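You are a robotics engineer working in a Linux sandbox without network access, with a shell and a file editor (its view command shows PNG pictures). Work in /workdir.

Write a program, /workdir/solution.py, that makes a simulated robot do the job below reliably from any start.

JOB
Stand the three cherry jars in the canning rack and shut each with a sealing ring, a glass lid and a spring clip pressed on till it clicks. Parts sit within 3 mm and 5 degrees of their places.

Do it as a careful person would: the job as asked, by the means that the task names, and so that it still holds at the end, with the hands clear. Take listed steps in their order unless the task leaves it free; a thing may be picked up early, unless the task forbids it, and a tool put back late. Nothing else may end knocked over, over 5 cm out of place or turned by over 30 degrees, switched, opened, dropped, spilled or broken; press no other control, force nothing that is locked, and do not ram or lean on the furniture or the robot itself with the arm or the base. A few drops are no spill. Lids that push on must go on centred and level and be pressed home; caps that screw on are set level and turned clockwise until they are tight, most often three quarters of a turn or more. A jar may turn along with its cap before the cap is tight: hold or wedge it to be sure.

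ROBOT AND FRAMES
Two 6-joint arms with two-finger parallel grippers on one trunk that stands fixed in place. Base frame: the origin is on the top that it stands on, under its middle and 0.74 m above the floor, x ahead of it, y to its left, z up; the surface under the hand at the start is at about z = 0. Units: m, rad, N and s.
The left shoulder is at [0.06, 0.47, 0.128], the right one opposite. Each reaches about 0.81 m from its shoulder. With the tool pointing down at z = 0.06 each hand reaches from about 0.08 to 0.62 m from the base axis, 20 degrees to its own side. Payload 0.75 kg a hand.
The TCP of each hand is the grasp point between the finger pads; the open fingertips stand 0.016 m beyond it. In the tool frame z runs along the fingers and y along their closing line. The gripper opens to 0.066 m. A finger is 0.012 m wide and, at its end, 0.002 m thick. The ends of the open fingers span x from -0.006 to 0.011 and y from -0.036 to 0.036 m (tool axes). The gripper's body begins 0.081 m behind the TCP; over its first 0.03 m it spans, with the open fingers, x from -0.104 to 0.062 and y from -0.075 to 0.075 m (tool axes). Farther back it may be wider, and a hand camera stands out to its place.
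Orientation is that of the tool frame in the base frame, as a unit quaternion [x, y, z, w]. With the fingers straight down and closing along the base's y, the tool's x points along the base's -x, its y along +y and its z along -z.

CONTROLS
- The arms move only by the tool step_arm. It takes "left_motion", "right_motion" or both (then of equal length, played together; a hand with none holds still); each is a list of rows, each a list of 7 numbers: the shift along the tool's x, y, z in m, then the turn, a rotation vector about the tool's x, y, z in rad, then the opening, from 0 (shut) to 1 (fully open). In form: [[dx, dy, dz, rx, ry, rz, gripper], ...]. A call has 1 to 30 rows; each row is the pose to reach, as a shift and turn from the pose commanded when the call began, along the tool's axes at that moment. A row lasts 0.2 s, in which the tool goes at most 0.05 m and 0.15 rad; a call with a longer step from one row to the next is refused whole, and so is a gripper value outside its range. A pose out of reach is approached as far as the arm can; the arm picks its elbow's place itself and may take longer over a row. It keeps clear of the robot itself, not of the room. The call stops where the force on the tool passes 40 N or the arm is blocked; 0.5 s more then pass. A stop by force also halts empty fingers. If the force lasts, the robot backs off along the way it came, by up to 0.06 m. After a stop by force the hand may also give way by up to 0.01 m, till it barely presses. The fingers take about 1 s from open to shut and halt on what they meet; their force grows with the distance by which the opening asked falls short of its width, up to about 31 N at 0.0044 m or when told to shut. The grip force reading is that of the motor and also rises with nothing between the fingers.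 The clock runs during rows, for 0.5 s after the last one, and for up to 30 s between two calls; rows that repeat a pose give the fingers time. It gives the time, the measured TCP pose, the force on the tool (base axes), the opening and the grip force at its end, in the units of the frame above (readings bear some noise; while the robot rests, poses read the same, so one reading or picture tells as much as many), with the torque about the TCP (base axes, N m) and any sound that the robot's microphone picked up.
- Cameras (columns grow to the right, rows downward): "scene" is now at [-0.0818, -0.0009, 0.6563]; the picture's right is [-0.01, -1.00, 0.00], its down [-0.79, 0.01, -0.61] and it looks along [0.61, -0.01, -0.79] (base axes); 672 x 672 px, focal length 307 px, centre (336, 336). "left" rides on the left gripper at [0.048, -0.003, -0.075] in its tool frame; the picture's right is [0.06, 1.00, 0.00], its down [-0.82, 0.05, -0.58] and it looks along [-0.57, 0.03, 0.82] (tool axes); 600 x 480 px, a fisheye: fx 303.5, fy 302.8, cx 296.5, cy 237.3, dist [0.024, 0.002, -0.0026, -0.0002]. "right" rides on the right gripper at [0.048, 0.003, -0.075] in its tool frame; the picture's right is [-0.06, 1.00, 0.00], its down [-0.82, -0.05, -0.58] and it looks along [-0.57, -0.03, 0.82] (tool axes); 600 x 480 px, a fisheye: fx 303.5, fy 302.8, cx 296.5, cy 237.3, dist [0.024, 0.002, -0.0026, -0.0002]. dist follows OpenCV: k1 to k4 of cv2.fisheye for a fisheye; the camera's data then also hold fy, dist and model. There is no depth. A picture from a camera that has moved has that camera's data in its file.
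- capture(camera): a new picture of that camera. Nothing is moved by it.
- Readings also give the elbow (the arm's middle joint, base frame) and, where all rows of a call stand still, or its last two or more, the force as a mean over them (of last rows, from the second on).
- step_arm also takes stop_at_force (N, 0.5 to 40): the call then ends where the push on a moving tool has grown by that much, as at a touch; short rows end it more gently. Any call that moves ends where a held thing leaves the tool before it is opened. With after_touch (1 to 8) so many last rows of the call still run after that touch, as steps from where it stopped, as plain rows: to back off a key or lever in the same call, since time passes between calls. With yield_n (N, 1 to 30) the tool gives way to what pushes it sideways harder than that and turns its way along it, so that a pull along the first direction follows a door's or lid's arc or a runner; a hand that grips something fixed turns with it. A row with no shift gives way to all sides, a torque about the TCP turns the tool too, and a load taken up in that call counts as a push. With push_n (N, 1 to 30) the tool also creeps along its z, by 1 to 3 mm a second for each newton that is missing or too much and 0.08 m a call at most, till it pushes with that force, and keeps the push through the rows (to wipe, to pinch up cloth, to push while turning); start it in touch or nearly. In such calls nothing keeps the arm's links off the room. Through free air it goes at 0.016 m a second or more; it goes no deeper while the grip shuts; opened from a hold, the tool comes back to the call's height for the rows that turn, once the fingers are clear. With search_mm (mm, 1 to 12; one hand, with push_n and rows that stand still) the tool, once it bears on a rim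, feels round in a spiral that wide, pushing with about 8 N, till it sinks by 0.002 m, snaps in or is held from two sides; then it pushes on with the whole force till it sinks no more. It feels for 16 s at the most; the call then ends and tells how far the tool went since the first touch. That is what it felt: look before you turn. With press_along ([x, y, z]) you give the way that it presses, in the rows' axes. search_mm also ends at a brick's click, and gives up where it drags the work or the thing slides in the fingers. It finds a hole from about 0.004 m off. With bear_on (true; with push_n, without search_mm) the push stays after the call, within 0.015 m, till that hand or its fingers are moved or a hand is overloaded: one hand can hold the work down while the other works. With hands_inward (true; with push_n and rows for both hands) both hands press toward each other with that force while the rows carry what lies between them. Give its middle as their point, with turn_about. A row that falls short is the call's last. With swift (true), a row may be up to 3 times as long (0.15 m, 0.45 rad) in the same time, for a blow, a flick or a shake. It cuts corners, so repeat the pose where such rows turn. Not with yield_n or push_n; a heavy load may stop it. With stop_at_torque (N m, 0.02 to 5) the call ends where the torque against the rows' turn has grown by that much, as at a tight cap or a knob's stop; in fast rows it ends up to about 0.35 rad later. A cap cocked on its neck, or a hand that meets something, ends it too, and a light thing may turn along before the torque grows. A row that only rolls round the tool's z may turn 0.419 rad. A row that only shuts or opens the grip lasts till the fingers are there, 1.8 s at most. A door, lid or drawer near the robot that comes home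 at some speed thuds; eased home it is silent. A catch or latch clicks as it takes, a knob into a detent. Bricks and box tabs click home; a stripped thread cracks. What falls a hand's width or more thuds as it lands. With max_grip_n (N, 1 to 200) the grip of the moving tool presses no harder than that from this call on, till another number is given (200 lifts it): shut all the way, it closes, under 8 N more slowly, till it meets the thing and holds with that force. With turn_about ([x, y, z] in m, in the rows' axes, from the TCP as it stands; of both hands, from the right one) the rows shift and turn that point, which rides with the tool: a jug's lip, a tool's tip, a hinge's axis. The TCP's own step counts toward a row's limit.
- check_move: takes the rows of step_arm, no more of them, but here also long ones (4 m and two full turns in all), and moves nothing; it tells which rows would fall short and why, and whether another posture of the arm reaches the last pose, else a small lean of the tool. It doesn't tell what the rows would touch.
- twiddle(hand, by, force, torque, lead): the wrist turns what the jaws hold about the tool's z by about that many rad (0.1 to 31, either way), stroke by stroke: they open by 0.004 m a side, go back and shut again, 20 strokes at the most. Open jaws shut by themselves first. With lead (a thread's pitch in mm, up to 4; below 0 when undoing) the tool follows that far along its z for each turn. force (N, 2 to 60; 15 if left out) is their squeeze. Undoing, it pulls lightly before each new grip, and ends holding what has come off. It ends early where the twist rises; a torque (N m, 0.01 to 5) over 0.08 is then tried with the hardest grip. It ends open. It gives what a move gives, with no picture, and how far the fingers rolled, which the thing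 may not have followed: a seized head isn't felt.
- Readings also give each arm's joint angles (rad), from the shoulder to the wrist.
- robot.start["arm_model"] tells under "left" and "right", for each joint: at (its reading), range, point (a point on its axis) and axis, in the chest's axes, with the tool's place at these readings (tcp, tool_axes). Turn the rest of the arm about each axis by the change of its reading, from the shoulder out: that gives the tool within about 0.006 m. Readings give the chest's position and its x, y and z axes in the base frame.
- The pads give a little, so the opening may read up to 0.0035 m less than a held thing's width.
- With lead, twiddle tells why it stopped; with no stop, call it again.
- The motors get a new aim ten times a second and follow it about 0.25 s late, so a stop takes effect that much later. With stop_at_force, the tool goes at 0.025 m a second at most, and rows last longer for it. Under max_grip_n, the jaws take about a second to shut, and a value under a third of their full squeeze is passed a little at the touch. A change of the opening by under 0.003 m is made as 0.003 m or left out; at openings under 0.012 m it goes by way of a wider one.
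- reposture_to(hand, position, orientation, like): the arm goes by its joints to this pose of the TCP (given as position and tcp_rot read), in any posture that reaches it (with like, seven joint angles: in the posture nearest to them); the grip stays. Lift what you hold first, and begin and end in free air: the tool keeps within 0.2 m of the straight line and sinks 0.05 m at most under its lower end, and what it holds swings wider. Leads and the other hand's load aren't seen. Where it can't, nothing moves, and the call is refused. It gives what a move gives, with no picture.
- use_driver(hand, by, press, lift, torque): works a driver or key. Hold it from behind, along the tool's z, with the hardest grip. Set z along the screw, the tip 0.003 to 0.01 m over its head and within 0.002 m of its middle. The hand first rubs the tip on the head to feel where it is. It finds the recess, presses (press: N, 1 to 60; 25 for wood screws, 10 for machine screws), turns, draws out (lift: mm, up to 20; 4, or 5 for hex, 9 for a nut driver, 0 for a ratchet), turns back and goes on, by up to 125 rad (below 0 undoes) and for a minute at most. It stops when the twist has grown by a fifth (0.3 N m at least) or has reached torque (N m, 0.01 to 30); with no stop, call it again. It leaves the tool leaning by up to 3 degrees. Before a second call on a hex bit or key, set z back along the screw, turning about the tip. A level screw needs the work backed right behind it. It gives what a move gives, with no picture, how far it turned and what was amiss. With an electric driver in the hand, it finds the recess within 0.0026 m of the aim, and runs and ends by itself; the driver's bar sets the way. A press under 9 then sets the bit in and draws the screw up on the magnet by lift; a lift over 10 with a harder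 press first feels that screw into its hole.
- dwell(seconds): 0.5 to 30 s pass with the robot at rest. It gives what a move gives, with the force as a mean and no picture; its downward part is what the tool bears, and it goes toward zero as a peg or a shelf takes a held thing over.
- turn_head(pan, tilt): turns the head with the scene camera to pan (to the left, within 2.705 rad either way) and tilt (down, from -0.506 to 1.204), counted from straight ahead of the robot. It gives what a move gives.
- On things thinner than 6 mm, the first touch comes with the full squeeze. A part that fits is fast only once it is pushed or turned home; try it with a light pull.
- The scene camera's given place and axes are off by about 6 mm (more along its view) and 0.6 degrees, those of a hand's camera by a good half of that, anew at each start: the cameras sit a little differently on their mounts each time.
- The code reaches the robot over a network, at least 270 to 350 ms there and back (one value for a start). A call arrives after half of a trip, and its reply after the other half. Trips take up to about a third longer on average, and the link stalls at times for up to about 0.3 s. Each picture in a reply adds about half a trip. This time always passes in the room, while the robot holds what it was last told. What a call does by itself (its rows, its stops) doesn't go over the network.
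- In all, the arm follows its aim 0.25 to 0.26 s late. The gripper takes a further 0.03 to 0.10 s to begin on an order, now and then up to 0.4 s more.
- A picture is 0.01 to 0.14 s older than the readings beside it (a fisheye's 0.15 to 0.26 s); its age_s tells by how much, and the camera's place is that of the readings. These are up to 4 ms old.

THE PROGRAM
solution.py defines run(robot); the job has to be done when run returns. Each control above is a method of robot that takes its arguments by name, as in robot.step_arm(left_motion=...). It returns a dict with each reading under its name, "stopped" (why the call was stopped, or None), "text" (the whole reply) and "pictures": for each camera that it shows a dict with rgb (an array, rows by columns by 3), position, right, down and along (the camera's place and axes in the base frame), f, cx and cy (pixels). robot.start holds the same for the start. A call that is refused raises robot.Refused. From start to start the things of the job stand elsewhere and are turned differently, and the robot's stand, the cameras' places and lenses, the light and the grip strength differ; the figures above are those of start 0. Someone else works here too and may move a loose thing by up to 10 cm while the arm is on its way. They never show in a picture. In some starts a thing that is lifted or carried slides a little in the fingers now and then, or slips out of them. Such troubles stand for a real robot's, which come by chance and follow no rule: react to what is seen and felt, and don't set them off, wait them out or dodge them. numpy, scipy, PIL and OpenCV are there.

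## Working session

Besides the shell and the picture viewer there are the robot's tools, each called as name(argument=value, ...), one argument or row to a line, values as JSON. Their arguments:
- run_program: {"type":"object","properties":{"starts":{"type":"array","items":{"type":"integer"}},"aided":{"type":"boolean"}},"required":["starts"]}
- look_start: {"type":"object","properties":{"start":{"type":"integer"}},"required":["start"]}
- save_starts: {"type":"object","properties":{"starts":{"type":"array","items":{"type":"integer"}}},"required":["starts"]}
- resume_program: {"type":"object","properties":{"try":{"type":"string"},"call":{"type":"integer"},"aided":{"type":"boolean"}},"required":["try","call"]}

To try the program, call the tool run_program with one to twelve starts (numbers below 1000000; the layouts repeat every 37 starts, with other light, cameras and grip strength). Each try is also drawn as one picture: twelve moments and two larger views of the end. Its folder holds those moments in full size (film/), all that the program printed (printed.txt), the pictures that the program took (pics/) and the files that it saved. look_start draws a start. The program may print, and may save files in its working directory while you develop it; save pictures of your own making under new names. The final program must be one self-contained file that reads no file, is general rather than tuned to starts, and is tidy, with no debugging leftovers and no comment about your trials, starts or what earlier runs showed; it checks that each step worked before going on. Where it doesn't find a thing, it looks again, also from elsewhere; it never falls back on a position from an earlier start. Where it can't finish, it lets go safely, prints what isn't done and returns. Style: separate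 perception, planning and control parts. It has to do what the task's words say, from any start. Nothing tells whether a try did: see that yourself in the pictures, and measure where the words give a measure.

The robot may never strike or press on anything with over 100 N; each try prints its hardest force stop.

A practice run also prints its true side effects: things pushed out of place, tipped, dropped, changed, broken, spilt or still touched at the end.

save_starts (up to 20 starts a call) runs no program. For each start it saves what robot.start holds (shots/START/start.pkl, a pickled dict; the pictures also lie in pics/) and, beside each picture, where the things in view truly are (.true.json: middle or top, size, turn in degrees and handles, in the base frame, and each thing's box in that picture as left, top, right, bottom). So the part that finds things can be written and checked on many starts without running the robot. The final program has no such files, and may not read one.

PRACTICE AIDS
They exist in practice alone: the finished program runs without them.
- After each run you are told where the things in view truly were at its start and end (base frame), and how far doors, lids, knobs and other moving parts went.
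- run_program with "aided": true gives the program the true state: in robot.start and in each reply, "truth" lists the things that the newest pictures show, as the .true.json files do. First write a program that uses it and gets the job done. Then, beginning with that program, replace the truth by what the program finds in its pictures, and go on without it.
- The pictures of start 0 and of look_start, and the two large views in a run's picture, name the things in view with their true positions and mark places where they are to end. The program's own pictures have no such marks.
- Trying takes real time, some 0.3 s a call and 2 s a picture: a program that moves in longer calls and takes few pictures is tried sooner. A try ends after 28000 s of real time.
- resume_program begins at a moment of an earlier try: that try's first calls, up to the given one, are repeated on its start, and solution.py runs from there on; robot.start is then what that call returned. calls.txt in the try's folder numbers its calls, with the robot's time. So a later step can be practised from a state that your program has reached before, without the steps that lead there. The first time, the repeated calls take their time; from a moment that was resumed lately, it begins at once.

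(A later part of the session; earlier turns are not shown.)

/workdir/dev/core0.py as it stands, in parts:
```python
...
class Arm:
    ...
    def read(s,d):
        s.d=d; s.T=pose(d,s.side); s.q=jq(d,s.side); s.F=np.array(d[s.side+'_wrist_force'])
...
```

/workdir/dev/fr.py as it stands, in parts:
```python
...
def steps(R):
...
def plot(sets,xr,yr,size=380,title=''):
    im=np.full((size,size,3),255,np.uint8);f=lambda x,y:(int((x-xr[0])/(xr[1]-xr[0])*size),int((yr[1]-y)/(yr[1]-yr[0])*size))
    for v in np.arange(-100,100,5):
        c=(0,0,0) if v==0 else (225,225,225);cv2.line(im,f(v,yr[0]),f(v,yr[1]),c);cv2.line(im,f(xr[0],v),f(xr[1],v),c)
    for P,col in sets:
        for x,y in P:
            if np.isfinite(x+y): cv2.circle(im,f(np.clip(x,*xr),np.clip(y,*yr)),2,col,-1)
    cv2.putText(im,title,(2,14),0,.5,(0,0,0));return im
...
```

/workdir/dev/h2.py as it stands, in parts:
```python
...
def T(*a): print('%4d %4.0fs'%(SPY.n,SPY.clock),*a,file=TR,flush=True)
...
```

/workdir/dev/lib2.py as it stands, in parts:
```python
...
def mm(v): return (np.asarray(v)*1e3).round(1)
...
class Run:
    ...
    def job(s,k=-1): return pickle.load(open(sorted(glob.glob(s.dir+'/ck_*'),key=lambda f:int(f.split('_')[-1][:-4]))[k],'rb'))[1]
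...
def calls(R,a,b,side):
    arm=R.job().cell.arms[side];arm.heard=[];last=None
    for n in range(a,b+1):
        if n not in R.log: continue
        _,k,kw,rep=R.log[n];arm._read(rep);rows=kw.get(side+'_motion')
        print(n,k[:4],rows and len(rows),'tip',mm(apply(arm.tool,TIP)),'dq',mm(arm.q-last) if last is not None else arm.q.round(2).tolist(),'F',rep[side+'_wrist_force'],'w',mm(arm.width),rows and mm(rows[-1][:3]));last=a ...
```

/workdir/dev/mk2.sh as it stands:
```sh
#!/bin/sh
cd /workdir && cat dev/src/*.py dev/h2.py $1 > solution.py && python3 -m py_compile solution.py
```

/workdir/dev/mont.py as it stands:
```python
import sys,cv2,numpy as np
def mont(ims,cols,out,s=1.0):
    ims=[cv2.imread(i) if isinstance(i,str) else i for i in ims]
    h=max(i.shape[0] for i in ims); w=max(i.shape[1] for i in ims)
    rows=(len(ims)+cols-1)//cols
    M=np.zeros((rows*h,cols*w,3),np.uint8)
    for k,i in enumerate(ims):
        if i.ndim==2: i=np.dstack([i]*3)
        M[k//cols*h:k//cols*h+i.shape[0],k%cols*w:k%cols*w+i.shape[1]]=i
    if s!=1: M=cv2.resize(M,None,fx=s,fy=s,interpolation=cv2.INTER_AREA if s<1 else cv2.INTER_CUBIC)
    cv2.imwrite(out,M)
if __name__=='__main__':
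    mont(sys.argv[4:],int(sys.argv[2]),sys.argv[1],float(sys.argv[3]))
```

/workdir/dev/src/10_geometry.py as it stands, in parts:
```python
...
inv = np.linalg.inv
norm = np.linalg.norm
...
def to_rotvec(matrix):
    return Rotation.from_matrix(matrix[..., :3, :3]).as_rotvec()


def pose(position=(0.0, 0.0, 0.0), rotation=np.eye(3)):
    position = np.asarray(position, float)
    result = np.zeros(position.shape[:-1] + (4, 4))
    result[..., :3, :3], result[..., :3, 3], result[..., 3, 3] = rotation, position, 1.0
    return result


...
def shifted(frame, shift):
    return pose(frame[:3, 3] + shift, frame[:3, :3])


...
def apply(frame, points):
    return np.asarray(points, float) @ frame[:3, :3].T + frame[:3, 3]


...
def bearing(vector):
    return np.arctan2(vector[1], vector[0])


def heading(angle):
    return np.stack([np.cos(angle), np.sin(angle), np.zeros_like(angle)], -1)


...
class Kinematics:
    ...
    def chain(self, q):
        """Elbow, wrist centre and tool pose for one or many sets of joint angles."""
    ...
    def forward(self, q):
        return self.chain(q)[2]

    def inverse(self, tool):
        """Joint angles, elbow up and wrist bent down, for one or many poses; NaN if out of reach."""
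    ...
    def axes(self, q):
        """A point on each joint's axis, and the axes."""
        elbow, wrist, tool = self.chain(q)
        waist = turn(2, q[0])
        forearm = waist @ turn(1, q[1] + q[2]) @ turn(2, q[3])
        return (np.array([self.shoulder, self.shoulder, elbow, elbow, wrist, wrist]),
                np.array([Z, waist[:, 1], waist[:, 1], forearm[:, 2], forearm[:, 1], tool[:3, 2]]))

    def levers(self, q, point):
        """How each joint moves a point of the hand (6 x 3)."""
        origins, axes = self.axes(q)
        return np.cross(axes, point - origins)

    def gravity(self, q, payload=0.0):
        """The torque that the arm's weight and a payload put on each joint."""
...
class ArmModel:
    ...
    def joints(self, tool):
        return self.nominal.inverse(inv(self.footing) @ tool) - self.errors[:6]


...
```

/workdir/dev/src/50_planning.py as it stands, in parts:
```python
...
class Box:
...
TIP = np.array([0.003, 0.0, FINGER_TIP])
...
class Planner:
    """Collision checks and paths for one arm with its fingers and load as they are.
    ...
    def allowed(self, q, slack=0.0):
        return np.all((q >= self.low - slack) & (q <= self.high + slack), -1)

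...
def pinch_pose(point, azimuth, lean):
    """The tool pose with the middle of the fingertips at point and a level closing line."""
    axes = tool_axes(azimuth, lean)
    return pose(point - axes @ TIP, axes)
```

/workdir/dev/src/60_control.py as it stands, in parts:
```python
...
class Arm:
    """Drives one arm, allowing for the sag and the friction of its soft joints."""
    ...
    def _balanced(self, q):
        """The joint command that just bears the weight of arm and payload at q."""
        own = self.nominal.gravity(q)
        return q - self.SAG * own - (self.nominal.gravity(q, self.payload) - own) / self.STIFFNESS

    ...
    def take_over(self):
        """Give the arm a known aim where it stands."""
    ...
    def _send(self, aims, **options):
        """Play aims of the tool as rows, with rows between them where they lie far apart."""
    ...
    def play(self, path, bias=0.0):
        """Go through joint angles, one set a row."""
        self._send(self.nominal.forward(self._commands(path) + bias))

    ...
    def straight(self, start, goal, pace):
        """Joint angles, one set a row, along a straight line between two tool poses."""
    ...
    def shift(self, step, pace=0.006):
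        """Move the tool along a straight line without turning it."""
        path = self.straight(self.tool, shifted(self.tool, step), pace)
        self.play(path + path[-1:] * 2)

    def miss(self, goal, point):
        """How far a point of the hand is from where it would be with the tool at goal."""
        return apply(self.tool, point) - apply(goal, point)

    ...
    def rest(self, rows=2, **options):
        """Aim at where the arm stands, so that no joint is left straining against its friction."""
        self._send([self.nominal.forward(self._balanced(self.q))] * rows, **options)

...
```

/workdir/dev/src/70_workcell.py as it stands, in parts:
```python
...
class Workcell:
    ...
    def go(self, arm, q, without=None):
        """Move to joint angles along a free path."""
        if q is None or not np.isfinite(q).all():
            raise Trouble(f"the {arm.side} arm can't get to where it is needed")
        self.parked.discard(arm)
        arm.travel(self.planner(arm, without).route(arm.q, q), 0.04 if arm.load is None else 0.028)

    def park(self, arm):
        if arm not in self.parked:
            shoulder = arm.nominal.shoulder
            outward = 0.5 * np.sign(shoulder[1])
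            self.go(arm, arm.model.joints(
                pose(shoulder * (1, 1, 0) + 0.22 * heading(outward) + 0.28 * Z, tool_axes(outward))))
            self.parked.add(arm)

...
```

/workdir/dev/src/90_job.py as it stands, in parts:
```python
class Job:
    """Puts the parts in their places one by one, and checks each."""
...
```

```bash
cd /workdir && python3 -c "
exec(open('dev/lib2.py').read())
R=Run('027')
calls(R,796,822,'right')
for n in (799,800,801,802,803): print(n, np.round(np.array(R.log[n][2]['right_motion'])[-1]*1e3,1))
"
```

```text
796 step 7 tip [357.4 -14.7 133.9] dq [0.99, 0.53, 1.07, -0.01, 1.35, 0.42] F [10.3, 15.1, 1.0] w 54.6 [  5.    0.  -16.3]
797 step 2 tip [357.1 -15.1 134.2] dq [-0.1 -1.5  1.7  0.5  0.3 -0.1] F [1.1, -0.4, -1.9] w 54.6 [-1.3 -0.9  5.9]
799 step 8 tip [356.2 -13.3 120.4] dq [  -8.8  102.9 -141.1   32.   137.9  -16.6] F [0.9, 2.8, 3.7] w 54.6 [ 3.3 -1.  24. ]
800 step 6 tip [356.6 -13.7 116.9] dq [ -0.   -0.1  12.1  -2.5 -11.1   4.1] F [5.2, 7.2, 1.5] w 54.6 [ 0.2 -0.1 -1.9]
801 step 3 tip [356.6 -14.8 120.6] dq [ -0.3   0.3 -13.1  -2.   16.8   0. ] F [-6.3, -9.5, -5.4] w 54.6 [-0.7  0.3 -6. ]
802 step 3 tip [358.  -12.5 124.8] dq [  0.1  -0.2 -12.8  -0.1   0.3   0.1] F [-6.2, -9.7, -4.1] w 54.6 [-2.8  1.9 -3.8]
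803 step 3 tip [356.  -15.2 127.4] dq [  0.6   0.4 -10.3   0.   25.4  -0.4] F [-5.6, -8.2, -4.2] w 54.6 [ 2.2 -0.7 -4. ]
804 step 3 tip [357.2 -13.5 131.2] dq [ -0.4  -0.1 -12.1   0.3   1.7  -0.1] F [-5.4, -9.1, -4.9] w 54.6 [-2.6  1.5 -2.9]
805 step 3 tip [356.8 -14.7 134. ] dq [ 0.3  0.  -9.3 -2.4 14.7  0.2] F [-5.3, -8.6, -5.4] w 54.6 [ 1.7 -0.9 -3.7]
806 step 10 tip [357.  -13.8 108.6] dq [  0.6  -0.8  86.2  -0.  -88.9   7.2] F [-1.5, -2.4, -0.6] w 54.6 [ 3.2 -2.3 30.9]
807 step 4 tip [357.4 -13.8 108.4] dq [-0.2 -0.1  0.9 -1.2 -2.1 -0. ] F [3.5, 4.7, 1.9] w 54.6 [-0.7  0.7 -0.7]
808 step 6 tip [358.  -13.4 134.4] dq [ -0.4   0.5 -87.2  -0.4  83.1  -5.8] F [-7.2, -11.2, -4.7] w 54.6 [ -3.5   1.7 -27.9]
809 step 2 tip [357.4 -13.6 132.8] dq [ 0.1  0.5  4.3  1.7 -1.9 -3.3] F [4.9, 6.2, 3.9] w 54.6 [2.3 0.3 3.3]
810 step 2 tip [357.  -13.9 136.9] dq [  0.2  -0.5 -12.8   0.2  14.2  -1.2] F [-0.7, -0.8, -0.4] w 54.6 [-2.2 -0.2 -7. ]
812 step 6 tip [356.7 -13.6 120.4] dq [  4.2   0.5  54.2  -8.2 -51.9  11.1] F [4.2, 6.0, 2.4] w 54.6 [ 3.3 -1.  19.3]
813 step 6 tip [356.2 -13.8 116.5] dq [  0.5  -0.2  12.9   0.1 -10.7   0.2] F [4.5, 7.2, 3.9] w 54.6 [ 0.7 -0.4  3.7]
814 step 3 tip [356.5 -15.1 120.1] dq [ -0.2   0.5 -12.9  -3.7  17.1   0.3] F [-6.1, -10.0, -4.3] w 54.6 [-2.  -0.1 -6.9]
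815 step 3 tip [357.2 -12.3 124.9] dq [ -0.   -0.2 -15.1   4.1   1.9   0.5] F [-6.9, -11.1, -5.4] w 54.6 [-1.7  2.4 -3.6]
816 step 3 tip [356.2 -15.9 126. ] dq [-0.1  0.1 -4.6 -4.8 20.9 -0.6] F [-4.7, -8.0, -4.8] w 54.6 [ 1.2 -2.4 -4.7]
817 step 3 tip [356.6 -13.  131.1] dq [  0.1   0.2 -16.5   5.1   3.5  -0.2] F [-1.7, -2.9, -1.6] w 54.6 [-1.2  2.6 -1.3]
818 step 3 tip [356.2 -14.2 133.4] dq [ 0.1 -0.5 -7.2 -1.8 12.5  0.4] F [-6.2, -7.8, -5.6] w 54.6 [ 0.2 -2.1 -4.9]
819 step 10 tip [356.7 -13.8 108.5] dq [ -0.6   0.3  82.6   0.9 -84.3   5.3] F [2.9, 5.0, 2.8] w 54.6 [ 4.  -0.5 30.8]
820 step 4 tip [357.1 -12.9 106.3] dq [  0.4  -0.1   7.9  -0.5 -12.7  -0.7] F [4.6, 7.4, 1.9] w 54.6 [-0.7  0.1 -0.6]
821 step 4 tip [356.9 -13.2 106.3] dq [-0.1  0.  -0.2  0.5  1.7 -0. ] F [-2.5, -4.9, -1.9] w 54.6 [-0.7  0.4  0.3]
822 step 6 tip [356.6 -13.5 131.3] dq [ -0.    0.7 -84.7   0.3  86.1  -5.6] F [-5.8, -8.5, -4.5] w 54.6 [ -3.    1.7 -28. ]
799 [  3.3  -1.   24.   18.9 116.9   3.6   0. ]
800 [ 0.2 -0.1 -1.9  2.8 -9.4  1.2  0. ]
801 [-0.7  0.3 -6.  -0.  -1.6 -4.5  0. ]
802 [ -2.8   1.9  -3.8  -9.1 -12.    0.5   0. ]
803 [ 2.2 -0.7 -4.   4.8 12.  -0.3  0. ]
```

```bash
cd /workdir && cat dev/x12.py; cat runs/028_start0/trace.txt | cut -c1-200 | head -60; cat dev/fr.py
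```

```text
def experiment(robot):
    J=Job(robot);C=J.cell
    for a in C.arms.values(): a.take_over()
    for a in C.arms.values(): C.park(a)
    A=C.arms['right'];C.unexplored=[Box(pose(),(1,1,.09))]
    C.go(A,np.array([-0.34,-0.55,2.35,0.3,1.2,-2.33]))
    for q in ([-0.34,-0.29,2.61,0.49,1.14,-2.33],[-0.34,-0.2,2.62,0.49,1.05,-2.33],[-0.34,-0.1,2.62,0.49,1.0,-2.33]):
        S=inv(A.aim)@A.nominal.forward(np.array(q));r=robot.check_move(right_motion=[[*S[:3,3],*to_rotvec(S),1.]])
        print({k:v for k,v in r.items() if k not in('truth','pictures') and k not in robot.start or k=='text'})
    rng=np.random.default_rng(0);sign=np.array([1,1,-1,1,1,1])
    def dither(q,h,n,a0,a1):
        f=A.FRICTION+A.LOAD_FRICTION*np.abs(A.nominal.gravity(q));amps=np.linspace(a0,a1,n)*(-1.)**np.arange(n)
        cmd=[A._balanced(q)+a*f*sign for a in amps for _ in range(h)]+[A._balanced(q)]
        A._send(A.nominal.forward(np.array(cmd)))
    for p,lean,az in [((.43,.02,.14),.55,np.pi),((.33,-.1,.14),0,1),((.36,.1,.14),.78,.2),((.3,-.4,.12),.2,0)]:
        a=bearing(np.array(p)-A.nominal.shoulder);G=pinch_pose(p,a+az-.6*(az>3),-lean if az>3 else lean);q=A.model.joints(G)
        T('pose',q.round(2).tolist());C.go(A,q)
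        for cfg in [(1,20,2.,0.),(2,12,1.6,.5),(1,12,2.,.6),(1,24,1.6,.6)]:
            E=[];M=[]
            for k in range(5):
                A.shift(rng.uniform(-.012,.012,3)*(1,1,.5)+(0,0,.005),.01);dither(q,*cfg);E.append(A.q-q);M.append(A.miss(G,TIP))
            T(cfg,'mean',mm(np.mean(E,0)),'sd',mm(np.std(E,0)),'tip',mm(np.mean(M,0)),'sd',mm(np.std(M,0)))
   8   14s pose [1.05, 0.62, 1.0, -0.39, 1.12, -2.32]
  19   53s (1, 20, 2.0, 0.0) mean [ 0.2  2.9  1.2  0.3 -2.8 -0.9] sd [0.2 2.6 3.1 0.9 2.5 2. ] tip [-0.1  0.5 -2. ] sd [0.3 0.7 1.3]
  29   90s (2, 12, 1.6, 0.5) mean [ 0.4  1.2  5.2 -0.9 -3.3 -1.6] sd [0.7 2.1 1.7 1.6 3.2 3. ] tip [-0.4 -0.2 -2.4] sd [0.3 0.6 1.1]
  39  115s (1, 12, 2.0, 0.6) mean [-0.1  4.1  4.9  0.7 -4.6 -2.7] sd [0.3 1.9 1.6 1.2 2.4 1.2] tip [-0.2  0.1 -4.1] sd [0.3 0.6 0.7]
  49  153s (1, 24, 1.6, 0.6) mean [-0.1 -1.3  2.8 -0.5 -1.2 -0.4] sd [0.6 4.4 2.5 1.6 1.9 1.5] tip [-0.1 -0.3 -0.2] sd [0.3 0.8 3. ]
  49  153s pose [0.95, 0.36, 1.32, 0.0, 1.46, -0.99]
  60  190s (1, 20, 2.0, 0.0) mean [-0.2 -0.7  2.  -0.9 -0.3 -0.7] sd [0.3 3.4 0.8 1.9 1.5 0.6] tip [-0.  -0.5 -0.3] sd [0.3 0.4 1.4]
  70  227s (2, 12, 1.6, 0.5) mean [-1.2 -0.7  2.8 -0.9 -0.5 -2.9] sd [0.9 1.3 1.4 1.2 1.4 1.5] tip [ 0.3 -0.9 -0.5] sd [0.4 0.3 0.8]
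  80  252s (1, 12, 2.0, 0.6) mean [-0.8  5.5 -0.1 -0.9  2.5 -0.1] sd [1.  1.2 1.1 0.9 1.4 1.6] tip [ 0.2 -0.7 -2.5] sd [0.3 0.2 0.8]
  90  290s (1, 24, 1.6, 0.6) mean [-0.6 -0.4  1.9 -1.1  0.2  0. ] sd [0.5 4.1 1.9 1.1 2.8 1.2] tip [ 0.1 -0.7 -0.4] sd [0.4 0.4 1.7]
  90  290s pose [1.03, 0.54, 1.24, 0.31, 0.63, -0.44]
 101  326s (1, 20, 2.0, 0.0) mean [-1.4 -0.2  1.7  0.2 -1.6 -1.6] sd [0.3 3.3 1.4 1.9 2.  3.3] tip [ 0.8 -0.5 -0.4] sd [0.3 0.2 1.7]
 111  363s (2, 12, 1.6, 0.5) mean [-0.5 -0.9  3.7  0.5 -4.2 -1.4] sd [0.8 0.8 1.1 3.3 2.4 4.6] tip [ 0.3 -0.3 -0.5] sd [0.6 0.4 0.8]
 121  389s (1, 12, 2.0, 0.6) mean [-0.5 -3.2  1.3 -1.8 -1.8  0.8] sd [0.9 4.8 1.8 3.5 4.3 4.5] tip [ 0.5 -0.4  1.6] sd [0.9 0.2 3.4]
 131  426s (1, 24, 1.6, 0.6) mean [-0.5  1.8  1.5  1.7 -0.6 -2.1] sd [1.2 4.9 2.3 2.4 2.6 3.1] tip [ 0.  -0.2 -1.7] sd [0.7 1.  4. ]
 131  426s pose [0.28, -0.44, 2.33, -0.0, 1.06, 0.0]
 142  464s (1, 20, 2.0, 0.0) mean [-2.2  1.5 -2.4  0.1  3.1 -2.3] sd [2.  0.3 0.8 2.  1.9 4. ] tip [ 0.2 -0.5  0.3] sd [0.5 0.4 0.3]
 152  501s (2, 12, 1.6, 0.5) mean [-3.8  0.9 -0.5 -0.1  2.2 -3.7] sd [0.9 0.6 0.9 2.1 0.9 3.4] tip [-0.  -1.  -0.1] sd [0.4 0.3 0.4]
 162  526s (1, 12, 2.0, 0.6) mean [-5.6  1.  -0.   2.2  1.7 -8.6] sd [0.7 1.  1.8 0.9 1.1 2.6] tip [-0.1 -1.1 -0.3] sd [0.7 0.1 0.5]
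 172  564s (1, 24, 1.6, 0.6) mean [-2.7  1.6 -0.9  0.   1.2 -2.6] sd [1.2 1.5 3.1 1.8 1.1 3.1] tip [ 0.2 -0.6 -0.2] sd [0.7 0.4 0.8]
 172  564s calls 172 pics 0 real 386 cpu 3
from lib2 import *
def steps(R):
    J=R.job();out=[]
    for side,arm in J.cell.arms.items():
        arm.heard=[];aim=None;last=None
        for n in sorted(R.log):
            _,k,kw,rep=R.log[n]
            if side+'_position' not in rep: continue
            arm._read(rep)
            if k=='reposture_to' and kw['hand']==side: aim=pose(kw['position'],Rotation.from_quat(kw['orientation']).as_matrix())
            rows=kw.get(side+'_motion')
            if rows:
                A=np.array([aim@small_pose(np.array(r[:6])) for r in rows]);c0=arm.nominal.inverse(aim);aim=A[-1];C=arm.nominal.inverse(A)
                out.append(dict(side=side,n=n,q0=last,q=arm.q,C=C,c0=c0,g=arm.nominal.gravity(arm.q),w=arm.width,F=rep[side+'_wrist_force']))
            last=arm.q
    return out
def plot(sets,xr,yr,size=380,title=''):
    im=np.full((size,size,3),255,np.uint8);f=lambda x,y:(int((x-xr[0])/(xr[1]-xr[0])*size),int((yr[1]-y)/(yr[1]-yr[0])*size))
    for v in np.arange(-100,100,5):
        c=(0,0,0) if v==0 else (225,225,225);cv2.line(im,f(v,yr[0]),f(v,yr[1]),c);cv2.line(im,f(xr[0],v),f(xr[1],v),c)
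    for P,col in sets:
        for x,y in P:
            if np.isfinite(x+y): cv2.circle(im,f(np.clip(x,*xr),np.clip(y,*yr)),2,col,-1)
    cv2.putText(im,title,(2,14),0,.5,(0,0,0));return im
if __name__=='__main__':
    S=[s for r in sys.argv[1:] for s in steps(Run(r)) if not 405<s['n']<720 or r!='027']
    ims=[]
    for j in range(6):
        sets=[]
        for side,col in(('left',(0,0,255)),('right',(255,0,0))):
            T=[s for s in S if s['side']==side and np.abs(s['C']-s['C'][-1]).max()<1e-4 and not .05<s['w']<.056]
            sets.append(([(1e3*(s['C'][-1,j]-s['q0'][j]+Arm.SAG[j]*s['g'][j]),1e3*(s['q'][j]-s['q0'][j])) for s in T],col))
        ims.append(plot(sets,(-20,20),(-20,20),title='j%d step vs move'%j))
    mont(ims,3,'../v/a.png')
```

```bash
cd /workdir/dev && python3 -c "
from fr import *
R=Run('027');S=[s for s in steps(R) if s['side']=='right']
for s in S:
    if 380<s['n']<420 or 604<s['n']<640 or 795<s['n']<806: print(s['n'],len(s['C']),'err',mm(s['q']-s['C'][-1]),'sag',mm(Arm.SAG*s['g'])[[1,2,4]],'dq',mm(s['q']-s['q0']).round(), s['F'])
print([(n,R.log[n][1]) for n in R.log if R.log[n][1]!='step_arm'])
"
```

```text
381 9 err [ 1.7  3.9 -4.6 -0.4  9.1  0. ] sag [12.8  5.6 -0.1] dq [  2.  47.  30.  -0. -74.   0.] [1.3, 0.3, 3.9]
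382 3 err [-0.  12.8  6.5  2.1 -0.5 -2.9] sag [12.8  5.6 -0.1] dq [-0.  0.  1.  2. -0. -3.] [1.2, 1.2, -0.9]
383 7 err [-0.1 23.9 12.9  0.5 -0.4  2.9] sag [12.5  5.9 -0.2] dq [ -0. -46. -34.   1.  84.   3.] [1.3, 0.4, -6.5]
384 18 err [ 0.3  6.  11.4 -0.5 -3.2 -4.6] sag [19.4  7.  -0. ] dq [ 562.  440. -946.   -0.  487. 2024.] [-8.7, -11.8, -3.5]
385 2 err [ 0.  20.  -0.2 -0.6  1.   2.5] sag [19.4  7.   0. ] dq [ 0.  1. -7. -0.  1.  2.] [2.8, 2.6, 0.8]
387 6 err [ 3.9 11.6  5.4 -0.2 -2.3 -2.7] sag [19.4  7.   0. ] dq [ -3.  -2.  85.  12. -86. -12.] [3.7, 4.7, 3.6]
388 7 err [-0.2  8.4 -6.3  0.4  8.6  0.3] sag [19.3  7.   0.1] dq [ -0.  -8. -15.  -6.  15.  10.] [0.6, 1.0, 2.9]
389 6 err [ 0.   7.   1.8  0.1  0.4 -2.7] sag [19.3  7.   0.1] dq [  0.  -0.  15.   6. -15. -10.] [1.9, 2.4, 4.0]
390 3 err [ 0.  19.8  7.1  3.8  2.6 -5.6] sag [19.3  7.   0.1] dq [ 0.  0.  0. -8. -2.  0.] [-1.9, -2.1, -2.2]
391 4 err [-0.1  2.7  4.4 -2.1 -1.4 -0.6] sag [19.3  7.   0.1] dq [ -0.   1.  20.  -2. -25.  -1.] [2.0, 0.9, 6.2]
392 3 err [ 0.2 19.2  7.1 -2.4  0.9  0.2] sag [19.3  7.   0.1] dq [ 0. -0.  0. -2.  1.  0.] [-3.8, -5.1, -2.7]
393 7 err [ 0.2 38.1  7.2 -0.8  0.5  3.8] sag [19.3  7.   0.1] dq [  0.  -5. -73.  -0.  80.   4.] [3.4, 3.1, -4.5]
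394 2 err [ 0.2 18.2  7.1 -0.5 -3.4  0.7] sag [19.3  7.   0.1] dq [ 0. -1.  0.  0. -4.  1.] [5.0, 6.1, 2.1]
396 9 err [ 3.6 36.4 -4.9 -6.3  4.3  2. ] sag [18.9  7.  -0.2] dq [-286.  -32.   77.  650.  -13.  396.] [14.0, 10.0, 1.0]
397 2 err [-0.  18.8  7.  -3.7  1.7  0.8] sag [18.9  7.  -0.3] dq [-0. -0.  0.  2.  2.  1.] [-2.5, -3.1, -2.8]
399 20 err [ 2.9 18.8 -5.5  4.6  0.4 -1.1] sag [ 9.5  5.2 -3.6] dq [ -214.  -537.  1028.  -792.    37. -2513.] [6.8, 3.3, -2.0]
400 2 err [-0.8  8.7  6.   0.2 -1.5 -0.2] sag [ 9.5  5.2 -3.7] dq [-1. -1.  1. -0.  2. -0.] [-0.1, 0.0, -2.4]
402 9 err [ 8.2 -2.9  1.3 -4.3 -3.9  8.2] sag [ 9.7  5.  -4.1] dq [ -658.    37.    11.   381.    23. -1154.] [0.9, -0.2, 2.7]
403 2 err [ 0.3 12.1  6.2  0.1 -1.4 -0.6] sag [ 9.7  4.9 -4.1] dq [ 0.  2.  1.  2.  3. -1.] [1.5, -1.0, -3.3]
405 3 err [ 0.2  8.8  5.4 -1.1 -2.4  2.3] sag [ 9.7  5.  -4.1] dq [ 0. -1.  0.  1.  2.  2.] [1.8, -0.9, -2.1]
406 12 err [ 5.8 10.1 -3.9 -6.7  6.7  4.9] sag [ 5.4  4.7 -2.8] dq [ -120.  -276.   394.   189.  -367. -1503.] [5.9, -2.6, -0.4]
407 2 err [ 1.1  4.3  5.5 -2.4 -2.8  0.4] sag [ 5.4  4.7 -2.8] dq [ 1. -1.  1.  0.  0.  0.] [1.5, -0.9, -1.1]
409 7 err [-1.7 -1.6 -2.7 -3.7  5.5  3.2] sag [ 4.9  4.9 -2.5] dq [ 16. -39.  25.  -6. -42.  14.] [0.8, -2.1, 4.5]
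410 3 err [ 0.3  4.6  4.9 -0.9  1.4  6.6] sag [ 4.9  4.9 -2.4] dq [ 0. -0.  0. -5. -2.  7.] [0.0, -1.2, -1.6]
411 9 err [  7.2 -84.8 -36.6 -29.8 103.4  64.4] sag [ 5.   4.8 -2.4] dq [ -0.   7.   3.   3. -11.  -4.] [-0.2, -1.0, 4.8]
412 8 err [ 13.  -79.  -36.  -27.2 102.4  64.2] sag [ 5.   4.8 -2.5] dq [ 6.  6.  0.  4. -3.  1.] [1.3, -0.8, 4.7]
413 8 err [ 12.1 -88.  -34.8 -29.3 103.6  64.1] sag [ 5.   4.8 -2.4] dq [ 5. -6. -0.  1.  2.  2.] [1.2, -1.9, 3.1]
414 8 err [  1.3 -19.9 -45.    5.   81.   12.8] sag [ 3.3  6.6 -0.7] dq [ 395. -274. -177. -362.  230. -166.] [1.2, -0.5, -5.7]
416 2 err [-1.4 -5.4 -0.1  3.4  6.5 -5.8] sag [ 3.5  6.4 -0.7] dq [ -9.  31.  57.  -0. -82. -21.] [0.4, -0.2, 4.0]
417 2 err [ 0.9  4.2  8.3 -0.8 -2.6  0.8] sag [ 3.5  6.4 -0.7] dq [ 1.  1.  2.  0. -2.  1.] [0.8, -0.3, 0.0]
419 21 err [ -2.3  -3.3  -1.9   0.3   1.3 -10.6] sag [ 3.4  6.3 -0.7] dq [ 515.   -2.   26. -306.  -28. 3016.] [-0.3, 0.6, 3.0]
605 3 err [  2.8 -20.1 -68.8   1.   99.7  43.6] sag [ 3.6  6.6 -1.6] dq [  3. -24. -75.  -7.  88.  28.] [0.6, -0.5, -5.9]
606 3 err [  0.7  -7.1 -74.7   4.6  90.7  38.1] sag [ 3.6  6.7 -1.5] dq [  1. -11. -81.   0.  94.  24.] [0.7, 0.7, -4.8]
607 30 err [  0.9 -72.  -62.8 -16.5 123.2  51.1] sag [ 4.2  5.9 -1.9] dq [  -6.  115.  236.   16. -325. -138.] [0.9, -0.7, 4.2]
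608 14 err [  2.7 -99.6 -50.9 -38.5 136.2  75.6] sag [ 5.   5.1 -2.1] dq [  -0.  128.   90.   26. -199.  -84.] [1.5, -1.3, 4.3]
609 10 err [  2.2 -98.8 -49.2 -36.5 135.4  69.2] sag [ 5.   5.  -2.2] dq [ 2.  7. -3.  4.  0. -6.] [0.0, -1.0, 2.8]
610 8 err [ -9.5 -34.2 -63.9   6.2 110.1   7.8] sag [ 3.3  6.7 -0.6] dq [ 386. -270. -173. -348.  255. -146.] [0.5, -1.0, -4.8]
612 2 err [ 3.4 -1.9  1.7  1.5 -0.3  1.6] sag [ 3.5  6.4 -0.7] dq [  11.   48.   82.   -3. -121.    2.] [0.6, -1.6, 4.0]
613 2 err [ 2.4  5.2  7.3 -0.8 -2.6  1.5] sag [ 3.5  6.3 -0.7] dq [ 2.  2.  1.  0. -2.  2.] [1.5, -1.0, 0.5]
615 20 err [-2.   2.5 -2.4  4.8  3.7 -5.1] sag [ 3.4  6.3 -0.8] dq [ 508.   -0.   25. -306.  -19. 3008.] [-0.8, 0.3, 3.8]
616 2 err [-0.3  3.2  7.   1.3 -1.2  1.3] sag [ 3.4  6.3 -0.8] dq [-0. -0.  1. -0. -0.  1.] [-0.5, -1.0, -0.2]
618 3 err [ 0.   3.4  6.3  1.4 -0.8  0. ] sag [ 3.4  6.3 -0.8] dq [0. 0. 0. 0. 0. 0.] [-0.5, -2.1, 0.6]
619 5 err [ 12.7  10.9  -3.8 -12.4   6.3  17.7] sag [1.5 6.2 1.2] dq [-499. -138.  248.  338. -392. -939.] [5.8, 1.2, 0.5]
620 2 err [ 0.7  0.9  7.2 -0.4 -0.4  0.1] sag [1.5 6.2 1.2] dq [ 1. -1.  1.  0. -2.  0.] [-1.9, -0.2, 1.7]
622 6 err [ 6.  -0.6 -0.3 -6.1  4.1  8.8] sag [1.4 6.2 1.2] dq [-28.  -3.   7.  28.  -3. -42.] [-0.3, -0.1, 4.4]
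623 3 err [-7.2  6.   7.9  5.1  2.9 -8.6] sag [1.5 6.2 1.2] dq [-7.  5.  2.  0. -3. -9.] [3.1, -0.4, -1.5]
624 3 err [ -4.2   1.4   6.3   2.2   1.7 -10.8] sag [1.5 6.2 1.2] dq [ -4.  -0.   0.  10.  -4. -12.] [-0.7, 1.7, 0.8]
625 3 err [ -5.4   2.9   5.6   6.3  -4.4 -10.3] sag [1.5 6.2 1.2] dq [-5.  1. -1. -0.  2. -6.] [-0.8, 1.0, 0.7]
626 3 err [-1.5  2.   6.6 -0.6  0.5 -2.4] sag [1.5 6.2 1.1] dq [-2.  0.  0.  8.  6. -5.] [3.9, 1.5, -2.5]
627 3 err [ 3.4  5.2  6.1 -5.5 -0.1  6.5] sag [1.5 6.2 1.2] dq [  3.   4.  -0. -11. -11.   8.] [1.3, 0.0, -1.6]
628 8 err [ 0.5 -7.  -7.8 -0.1 17.4 -0.6] sag [2.  5.7 1.1] dq [   0.   81.   44.   25. -121.  -34.] [0.3, 0.0, 4.0]
629 3 err [  0.2 -12.3  -4.1  -6.6  16.7   6.6] sag [2.  5.7 1.1] dq [ 0.  1.  1.  0. -0. -0.] [4.7, 0.5, 1.7]
630 3 err [-0.5 -3.2  3.9  4.9  6.7 15.5] sag [1.9 5.7 1.1] dq [-0. -5. -2. -2. 14. 22.] [6.1, 2.1, -7.7]
631 3 err [ 8.9  0.1  3.7 -6.5 15.  28.1] sag [1.9 5.7 1.1] dq [  9.  -2.  -2. -13.   2.  19.] [2.1, 0.3, -7.1]
632 3 err [ 0.5 -0.9  4.9 -5.7 13.1  9.9] sag [1.9 5.7 1.1] dq [ 0. -3. -1.  0.  3.  2.] [1.4, -0.6, -6.9]
633 3 err [-4.1 -1.4  4.5  3.9 13.9  3.5] sag [1.9 5.7 1.1] dq [-4. -3. -1. -1.  4.  3.] [1.7, 2.6, -6.6]
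634 3 err [-0.4 -1.5  5.  -8.1 13.   9. ] sag [1.9 5.8 1.1] dq [-0. -3. -1. -1.  3.  3.] [1.3, -0.1, -7.4]
635 3 err [-0.6 -5.2  3.8  2.3 13.6  6.1] sag [1.8 5.8 1.1] dq [-1. -7. -2.  3. 12.  6.] [3.8, 3.4, -0.4]
636 7 err [ 1.3 -5.8  8.3 -5.4 15.3  8.3] sag [1.3 6.4 1.1] dq [  1. -97. -63. -26. 158.  38.] [0.2, -0.6, -6.4]
637 20 err [ 1.2  6.5 11.4  3.1  2.9  1.9] sag [19.2  7.2  1.3] dq [  959.  1214. -1643.  -189.   410.   863.] [-7.7, -11.8, -4.1]
638 2 err [ 0.9 19.8  1.5 -1.4  9.8  1.1] sag [19.2  7.2  1.3] dq [ 1.  1. -6. -2.  8.  1.] [0.9, 0.5, -1.0]
796 7 err [ -5.2  42.  -14.6   7.3  16.9  -5.6] sag [19.2  7.2  1.3] dq [  11.  -97.  164.  -40. -153.  472.] [10.3, 15.1, 1.0]
797 2 err [-0.1 17.7  8.9  0.6  1.6 -0.1] sag [19.2  7.2  1.3] dq [-0. -2.  2.  0.  0. -0.] [1.1, -0.4, -1.9]
799 8 err [  2.3  10.5 -13.6   0.8  16.3  -4.1] sag [20.2  7.1  0.6] dq [  -9.  103. -141.   32.  138.  -17.] [0.9, 2.8, 3.7]
800 6 err [ -0.   19.4 -11.6   4.8  13.7  -4.1] sag [20.1  7.1  0.6] dq [ -0.  -0.  12.  -2. -11.   4.] [5.2, 7.2, 1.5]
801 3 err [-0.3 20.4 -6.   3.5 12.5  0. ] sag [20.1  7.1  0.6] dq [ -0.   0. -13.  -2.  17.   0.] [-6.3, -9.5, -5.4]
802 3 err [ 0.1 19.9 -5.7 -0.2 14.7  0. ] sag [20.2  7.1  0.7] dq [  0.  -0. -13.  -0.   0.   0.] [-6.2, -9.7, -4.1]
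803 3 err [ 0.6 20.6 -3.2 -0.5 14.1 -0.4] sag [20.1  7.1  0.5] dq [  1.   0. -10.   0.  25.  -0.] [-5.6, -8.2, -4.2]
804 3 err [-0.4 20.1 -5.   0.  19.3 -0.3] sag [20.2  7.1  0.6] dq [ -0.  -0. -12.   0.   2.  -0.] [-5.4, -9.1, -4.9]
805 3 err [ 0.3 20.2 -2.2 -2.1 11.2  0.1] sag [20.1  7.1  0.6] dq [ 0.  0. -9. -2. 15.  0.] [-5.3, -8.6, -5.4]
[(1, 'reposture_to'), (2, 'reposture_to'), (5, 'turn_head'), (415, 'reposture_to'), (444, 'reposture_to'), (471, 'reposture_to'), (511, 'reposture_to'), (573, 'reposture_to'), (611, 'reposture_to'), (886, 'turn_head')]
```

```bash
cd /workdir/dev && python3 -c "
from fr import *
R=Run('027')
for n in (410,411,628): print(n,{k:v for k,v in R.log[n][3].items() if not k.startswith('left')})
"; sed -n '411p;628p' ../runs/027_start0/calls.txt | cut -c1-400; cat ../runs/028_start0/printed.txt | cut -c1-900
```

```text
410 {'stopped': None, 'clock': 852.6, 'right_position': [0.2234, -0.4392, 0.0538], 'right_tcp_rot': [0.73, -0.636, -0.195, -0.157], 'right_wrist_force': [0.0, -1.2, -1.6], 'right_mean force': [1.24, -0.85, -1.35], 'right_torque': [0.05, -0.04, -0.07], 'right_gripper_width': 0.0658, 'right_grasp_force': 0.0, 'right_joint angles': [-0.344, -0.288, 0.0, 2.608, 0.482, 1.138, -2.328], 'right_elbow': [0.0331, -0.4603, 0.433], "right joints allow a turn about the tool's z of": [5.236, -0.698], 'chest position': [0.0, -0.0002, 0.1281], 'chest axes': [[1.0, 0.0, 0.0], [0.0, 1.0, 0.0], [0.0, 0.0, 1.0]], 'head pan, tilt': [-0.002, 0.949]}
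411 {'stopped': None, 'clock': 853.9, 'right_position': [0.224, -0.4394, 0.0516], 'right_tcp_rot': [0.729, -0.637, -0.194, -0.158], 'right_wrist_force': [-0.2, -1.0, 4.8], 'right_torque': [0.07, 0.29, 0.18], 'right_gripper_width': 0.0656, 'right_grasp_force': 0.1, 'right_joint angles': [-0.344, -0.281, 0.0, 2.611, 0.483, 1.127, -2.332], 'right_elbow': [0.035, -0.4608, 0.4331], 'right hand out of reach, approached as far as the arm can': "row 2 (row 2: the arm would meet the robot's body; short by 0.004 m and 0.0 rad)", "right joints allow a turn about the tool's z of": [0.0, 0.0], 'chest position': [0.0, -0.0002, 0.1281], 'chest axes': [[1.0, 0.0, 0.0], [0.0, 1.0, 0.0], [0.0, 0.0, 1.0]], 'head pan, tilt': [-0.002, 0.949]}
628 {'stopped': None, 'clock': 1275.9, 'right_position': [0.217, -0.4365, 0.0297], 'right_tcp_rot': [-0.203, 0.972, 0.054, 0.103], 'right_wrist_force': [0.3, 0.0, 4.0], 'right_torque': [-0.03, 0.23, 0.06], 'right_gripper_width': 0.0658, 'right_grasp_force': 0.2, 'right_joint angles': [0.035, -0.569, 0.0, 2.82, 0.215, 0.717, -0.527], 'right_elbow': [-0.0521, -0.4739, 0.4128], 'right hand out of reach, approached as far as the arm can': "row 6 (row 6: the arm would meet the robot's body; short by 0.003 m and 0.0 rad)", "right joints allow a turn about the tool's z of": [0.524, 0.0], 'chest position': [0.0, -0.0002, 0.1281], 'chest axes': [[1.0, 0.0, 0.0], [0.0, 1.0, 0.0], [0.0, 0.0, 1.0]], 'head pan, tilt': [-0.002, 0.949]}
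411 853.9 s step_arm
628 1275.9 s step_arm
{'text': 'every row is in reach', 'every row is in reach': ''}
{'text': 'every row is in reach', 'every row is in reach': ''}
{'text': "right hand would fall short: row 1 (row 1: the arm would meet the robot's body; short by 0.011 m and 0.035 rad; no clear posture reaches the last pose from here; it does with the tool turned by [-0.262, -0.017, 0.035] rad about the base axes)", 'right hand would fall short': "row 1 (row 1: the arm would meet the robot's body; short by 0.011 m and 0.035 rad; no clear posture reaches the last pose from here; it does with the tool turned by [-0.262, -0.017, 0.035] rad about the base axes)"}
```

```bash
cd /workdir/dev && cat > fr2.py <<'E'
from fr import *
def data(run,ok=lambda n:True):
    R=Run(run);J=Run('027').job();R.job=lambda:J;S=[s for s in steps(R) if ok(s['n'])]
    for s in S:
        rep=R.log[s['n']][3];side=s['side'];K=J.cell.arms[side].nominal
        F=np.array(rep.get(side+'_mean force') or rep[side+'_wrist_force']);Tq=np.array(rep[side+'_torque'])
        p=K.forward(s['q'])[:3,3];s['tau']=K.levers(s['q'],p)@F+K.axes(s['q'])[1]@Tq;s['err']=s['q']-s['C'][-1];s['r']=norm((K.chain(s['q'])[1]-K.shoulder)[:2])
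    return S
if __name__=='__main__':
    S=[s for s in data('027',lambda n:n<409) if not .05<s['w']<.056]+data('028')
    ims=[]
    for j in range(6):
        e=np.array([s['err'][j] for s in S]);t=np.array([s['tau'][j] for s in S]);g=np.array([s['g'][j] for s in S]);r=np.array([s['r'] for s in S])
        A=np.c_[t,g,np.ones(len(t))];x=np.linalg.lstsq(A,e,rcond=None)[0];res=e-A@x
        print(j,'1/kp',x[0],'kp %.0f'%(1/x[0]),'sag %.4f'%x[1],'res %.1f'%(res.std()*1e3),'tau sd %.2f'%t.std())
        sc=15/np.percentile(np.abs(t),98)
        ims.append(plot([(np.c_[sc*t,1e3*(e-x[1]*g-x[2])][m],c) for m,c in((r<.25,(0,0,255)),(r>=.25,(255,0,0)))],(-20,20),(-20,20),title='j%d tau*%.1f vs err'%(j,sc)))
    mont(ims,3,'../v/a.png')
E
python3 fr2.py
```

```text
0 1/kp 0.0007480125939697462 kp 1337 sag 0.0000 res 2.8 tau sd 0.47
1 1/kp 0.0028655927846442265 kp 349 sag 0.0019 res 8.5 tau sd 1.02
2 1/kp 0.002349311150380046 kp 426 sag 0.0048 res 5.1 tau sd 1.98
3 1/kp 0.0020405564951468218 kp 490 sag 0.0135 res 3.1 tau sd 0.16
4 1/kp -0.00010289197294333826 kp -9719 sag 0.0066 res 4.2 tau sd 1.33
5 1/kp 0.004570777949439035 kp 219 sag 0.0000 res 4.4 tau sd 0.03
```

View /workdir/v/a.png

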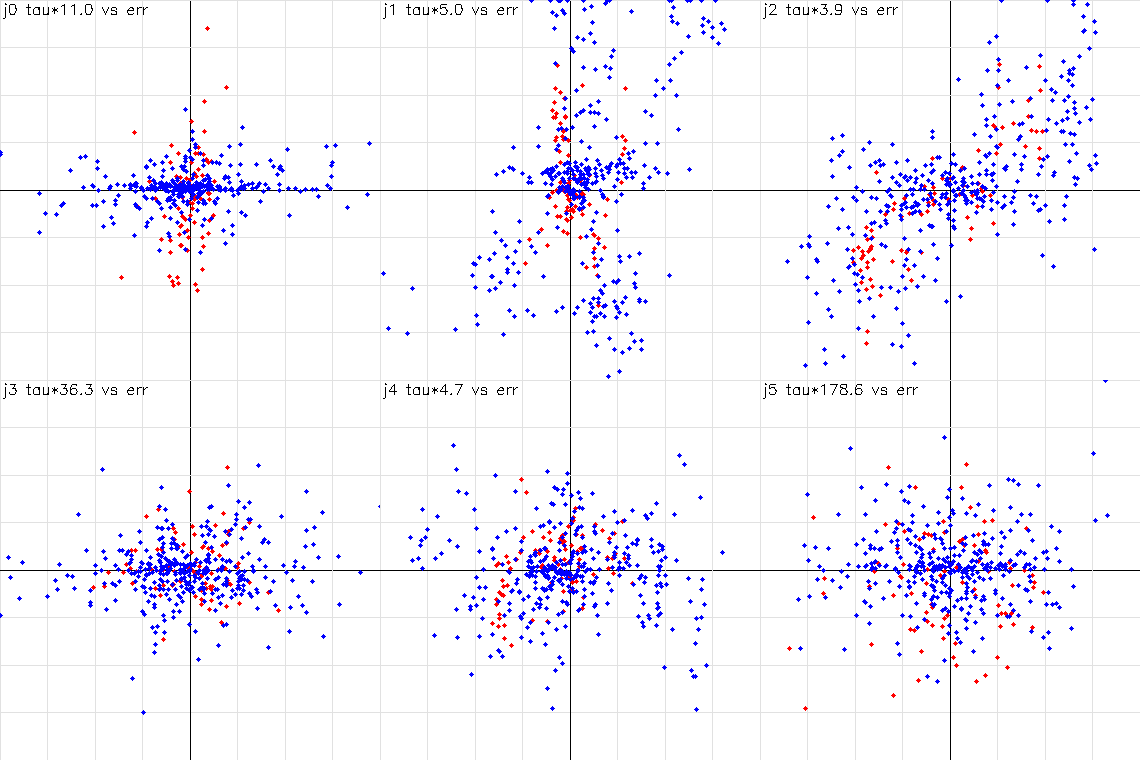

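```bash
cd /workdir
cat > dev/x13.py <<'E'
def experiment(robot):
    J=Job(robot);C=J.cell
    for a in C.arms.values(): a.take_over()
    for a in C.arms.values(): C.park(a)
    rng=np.random.default_rng(0);OUT=[];C.unexplored=[Box(pose(),(1,1,.09))]
    A=C.arms['right'];K=A.nominal;P=Planner(A.model,[])
    for roll in (-2.,0.,2.):
        C.go(A,np.array([0.3,-0.2,1.9,0.,1.3,roll]));k=0
        while k<70:
            phi=rng.uniform(-.4,1.3);az=rng.uniform(-np.pi,np.pi);lean=rng.choice([0,.2,-.2,.4,-.4,.55,-.55,.8,-.8]);z=rng.choice([.003,.011,.02,.055,.1,.15])
            T_=np.array([pinch_pose(K.shoulder*(1,1,0)+r*heading(phi)+z*Z,az,lean) for r in np.arange(.33,.06,-.01)]);q=K.inverse(T_)
            ok=P.allowed(q)&(np.abs(q[:,5]-roll)<1.5)
            if not ok[0]: continue
            n=len(ok) if ok.all() else np.argmin(ok)
            if n<10: continue
            S=inv(A.aim)@T_[:n]
            r=robot._r.check_move(right_motion=np.c_[S[:,:3,3],to_rotvec(S),np.ones(n)].tolist());OUT.append((q[:n],r['text']));k+=1
    pickle.dump(OUT,open('probe.pkl','wb'))
    def solve(point,step,joints,rows=3):
        lev=K.levers(A.q,apply(K.forward(A.q),point))[joints];sl=np.r_[lev[:,:rows].T,.03*K.axes(A.q)[1][joints].T]
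        d=np.zeros(6);d[joints]=np.linalg.lstsq(sl,np.r_[step[:rows],0,0,0],rcond=None)[0];return d
    def fr(): return A.FRICTION+A.LOAD_FRICTION*np.abs(K.gravity(A.q))
    def send(c): A._send(K.forward(np.array(c)))
    REC=[];pt=TIP+(-.03,0,0)
    for p,lean,az in [((.43,.02,.14),.55,np.pi),((.33,-.1,.14),0,1),((.36,.1,.14),.6,.2),((.36,0,.14),.25,2.)]:
        a=bearing(np.array(p)-K.shoulder);G=pinch_pose(p,a+az-.6*(az>3),-lean if az>3 else lean);q=A.model.joints(G)
        T('pose',q.round(2).tolist());C.go(A,q)
        for rep in range(6):
            A.play(A.straight(A.tool,shifted(G,.012*Z),.012)+A.straight(shifted(G,.012*Z),G,.004)+[q]*2)
            T(' hop',mm(A.miss(G,pt)))
            for mode in rng.permutation(4):
                d=solve(pt,heading(rng.uniform(0,7))*rng.uniform(.0004,.0015),[3,4,5],2);d[np.abs(d)<.001]=0;q0=A.q;b=A._balanced(q0);s=np.sign(d)*fr()
                if mode==0: send([b+s+.5*d]*3)
                if mode==1: send([b+.6*s,b+s+.3*d,b+s+.6*d,b+s+d,b+s+d])
                if mode==2: send([b+s+d,b+d,b+d])
                if mode==3: send([b-np.sign(d)*.02,b+d-np.sign(d)*.008,b+d+s,b+d+s])
                REC.append(('trim',mode,d,A.q-q0));
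            for mode in rng.permutation(2):
                A.rest();q0=A.q;T0=A.tool;b=A._balanced(q0)
                if mode==0: A.shift(-.0045*Z,.002)
                else:
                    d=solve(pt,-.0045*Z,[2,3,4,5]);d[np.abs(d)<.001]=0;s=np.sign(d)*fr();send([b+s+d*k for k in(.33,.67,1,1,1)])
                T('   down',mode,mm(A.miss(T0,pt)),mm(A.q-q0),mode and mm(d))
    pickle.dump(REC,open('rec.pkl','wb'))
E
dev/mk2.sh dev/x13.py
```

```text
(no output)
```

run_program(
  starts=[0],
  aided=true,
)

```text
start 0: the program ran to its end; ended at 382 s after 383 calls; force stops 0; side effects: none; picture: runs/029_start0/film.png
truly, at the start (base frame, m): canning rack middle [0.379, 0.043, 0.023], turned -82.0 degrees; open cherry jar middle [0.161, 0.165, 0.042], turned 170.0 degrees; sealing ring middle [0.348, -0.159, 0.022], turned -89.0 degrees; glass lid middle [0.198, -0.282, 0.01], turned 170.0 degrees; open cherry jar middle [0.147, 0.328, 0.042], turned 149.0 degrees; sealing ring middle [0.35, -0.249, 0.022], turned -89.0 degrees; glass lid middle [0.216, -0.439, 0.01], turned -70.0 degrees; open cherry jar middle [0.295, 0.379, 0.042], turned -119.0 degrees; sealing ring middle [0.352, -0.339, 0.022], turned -89.0 degrees; glass lid middle [0.561, -0.272, 0.01], turned -164.0 degrees; spring clip middle [0.401, 0.525, 0.007], turned 107.0 degrees; spring clip middle [0.323, 0.215, 0.012], turned 167.0 degrees; spring clip middle [0.318, 0.49, 0.011], turned -45.0 degrees; ring board middle [0.395, -0.247, 0.011], turned -89.0 degrees; clip board middle [0.388, 0.345, 0.019], turned -90.0 degrees; leaflet middle [0.652, 0.021, 0.133], turned -94.0 degrees
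truly, at the end (base frame, m): canning rack middle [0.379, 0.043, 0.023], turned -82.0 degrees; open cherry jar middle [0.161, 0.165, 0.042], turned 170.0 degrees; sealing ring middle [0.348, -0.159, 0.022], turned -89.0 degrees; glass lid middle [0.198, -0.282, 0.01], turned 170.0 degrees; open cherry jar middle [0.147, 0.328, 0.042], turned 149.0 degrees; sealing ring middle [0.35, -0.249, 0.022], turned -89.0 degrees; glass lid middle [0.216, -0.439, 0.01], turned -70.0 degrees; open cherry jar middle [0.295, 0.379, 0.042], turned -119.0 degrees; sealing ring middle [0.352, -0.339, 0.022], turned -89.0 degrees; glass lid middle [0.561, -0.272, 0.01], turned -164.0 degrees; spring clip middle [0.401, 0.525, 0.007], turned 107.0 degrees; spring clip middle [0.323, 0.215, 0.012], turned 167.0 degrees; spring clip middle [0.318, 0.49, 0.011], turned -45.0 degrees; clip board middle [0.388, 0.345, 0.019], turned -90.0 degrees; leaflet middle [0.652, 0.021, 0.133], turned -94.0 degrees; ring board middle [0.395, -0.247, 0.011], turned -89.0 degrees
Traceback (most recent call last):
  File "solution.py", line 2099, in run
    try: (globals().get('experiment') or _run)(SPY)
         ~~~~~~~~~~~~~~~~~~~~~~~~~~~~~~~~~~~~~^^^^^
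  File "solution.py", line 2130, in experiment
    T('pose',q.round(2).tolist());C.go(A,q)
                                  ~~~~^^^^^
  File "solution.py", line 1555, in go
    raise Trouble(f"the {arm.side} arm can't get to where it is needed")
<run_path>.Trouble: the right arm can't get to where it is needed
```

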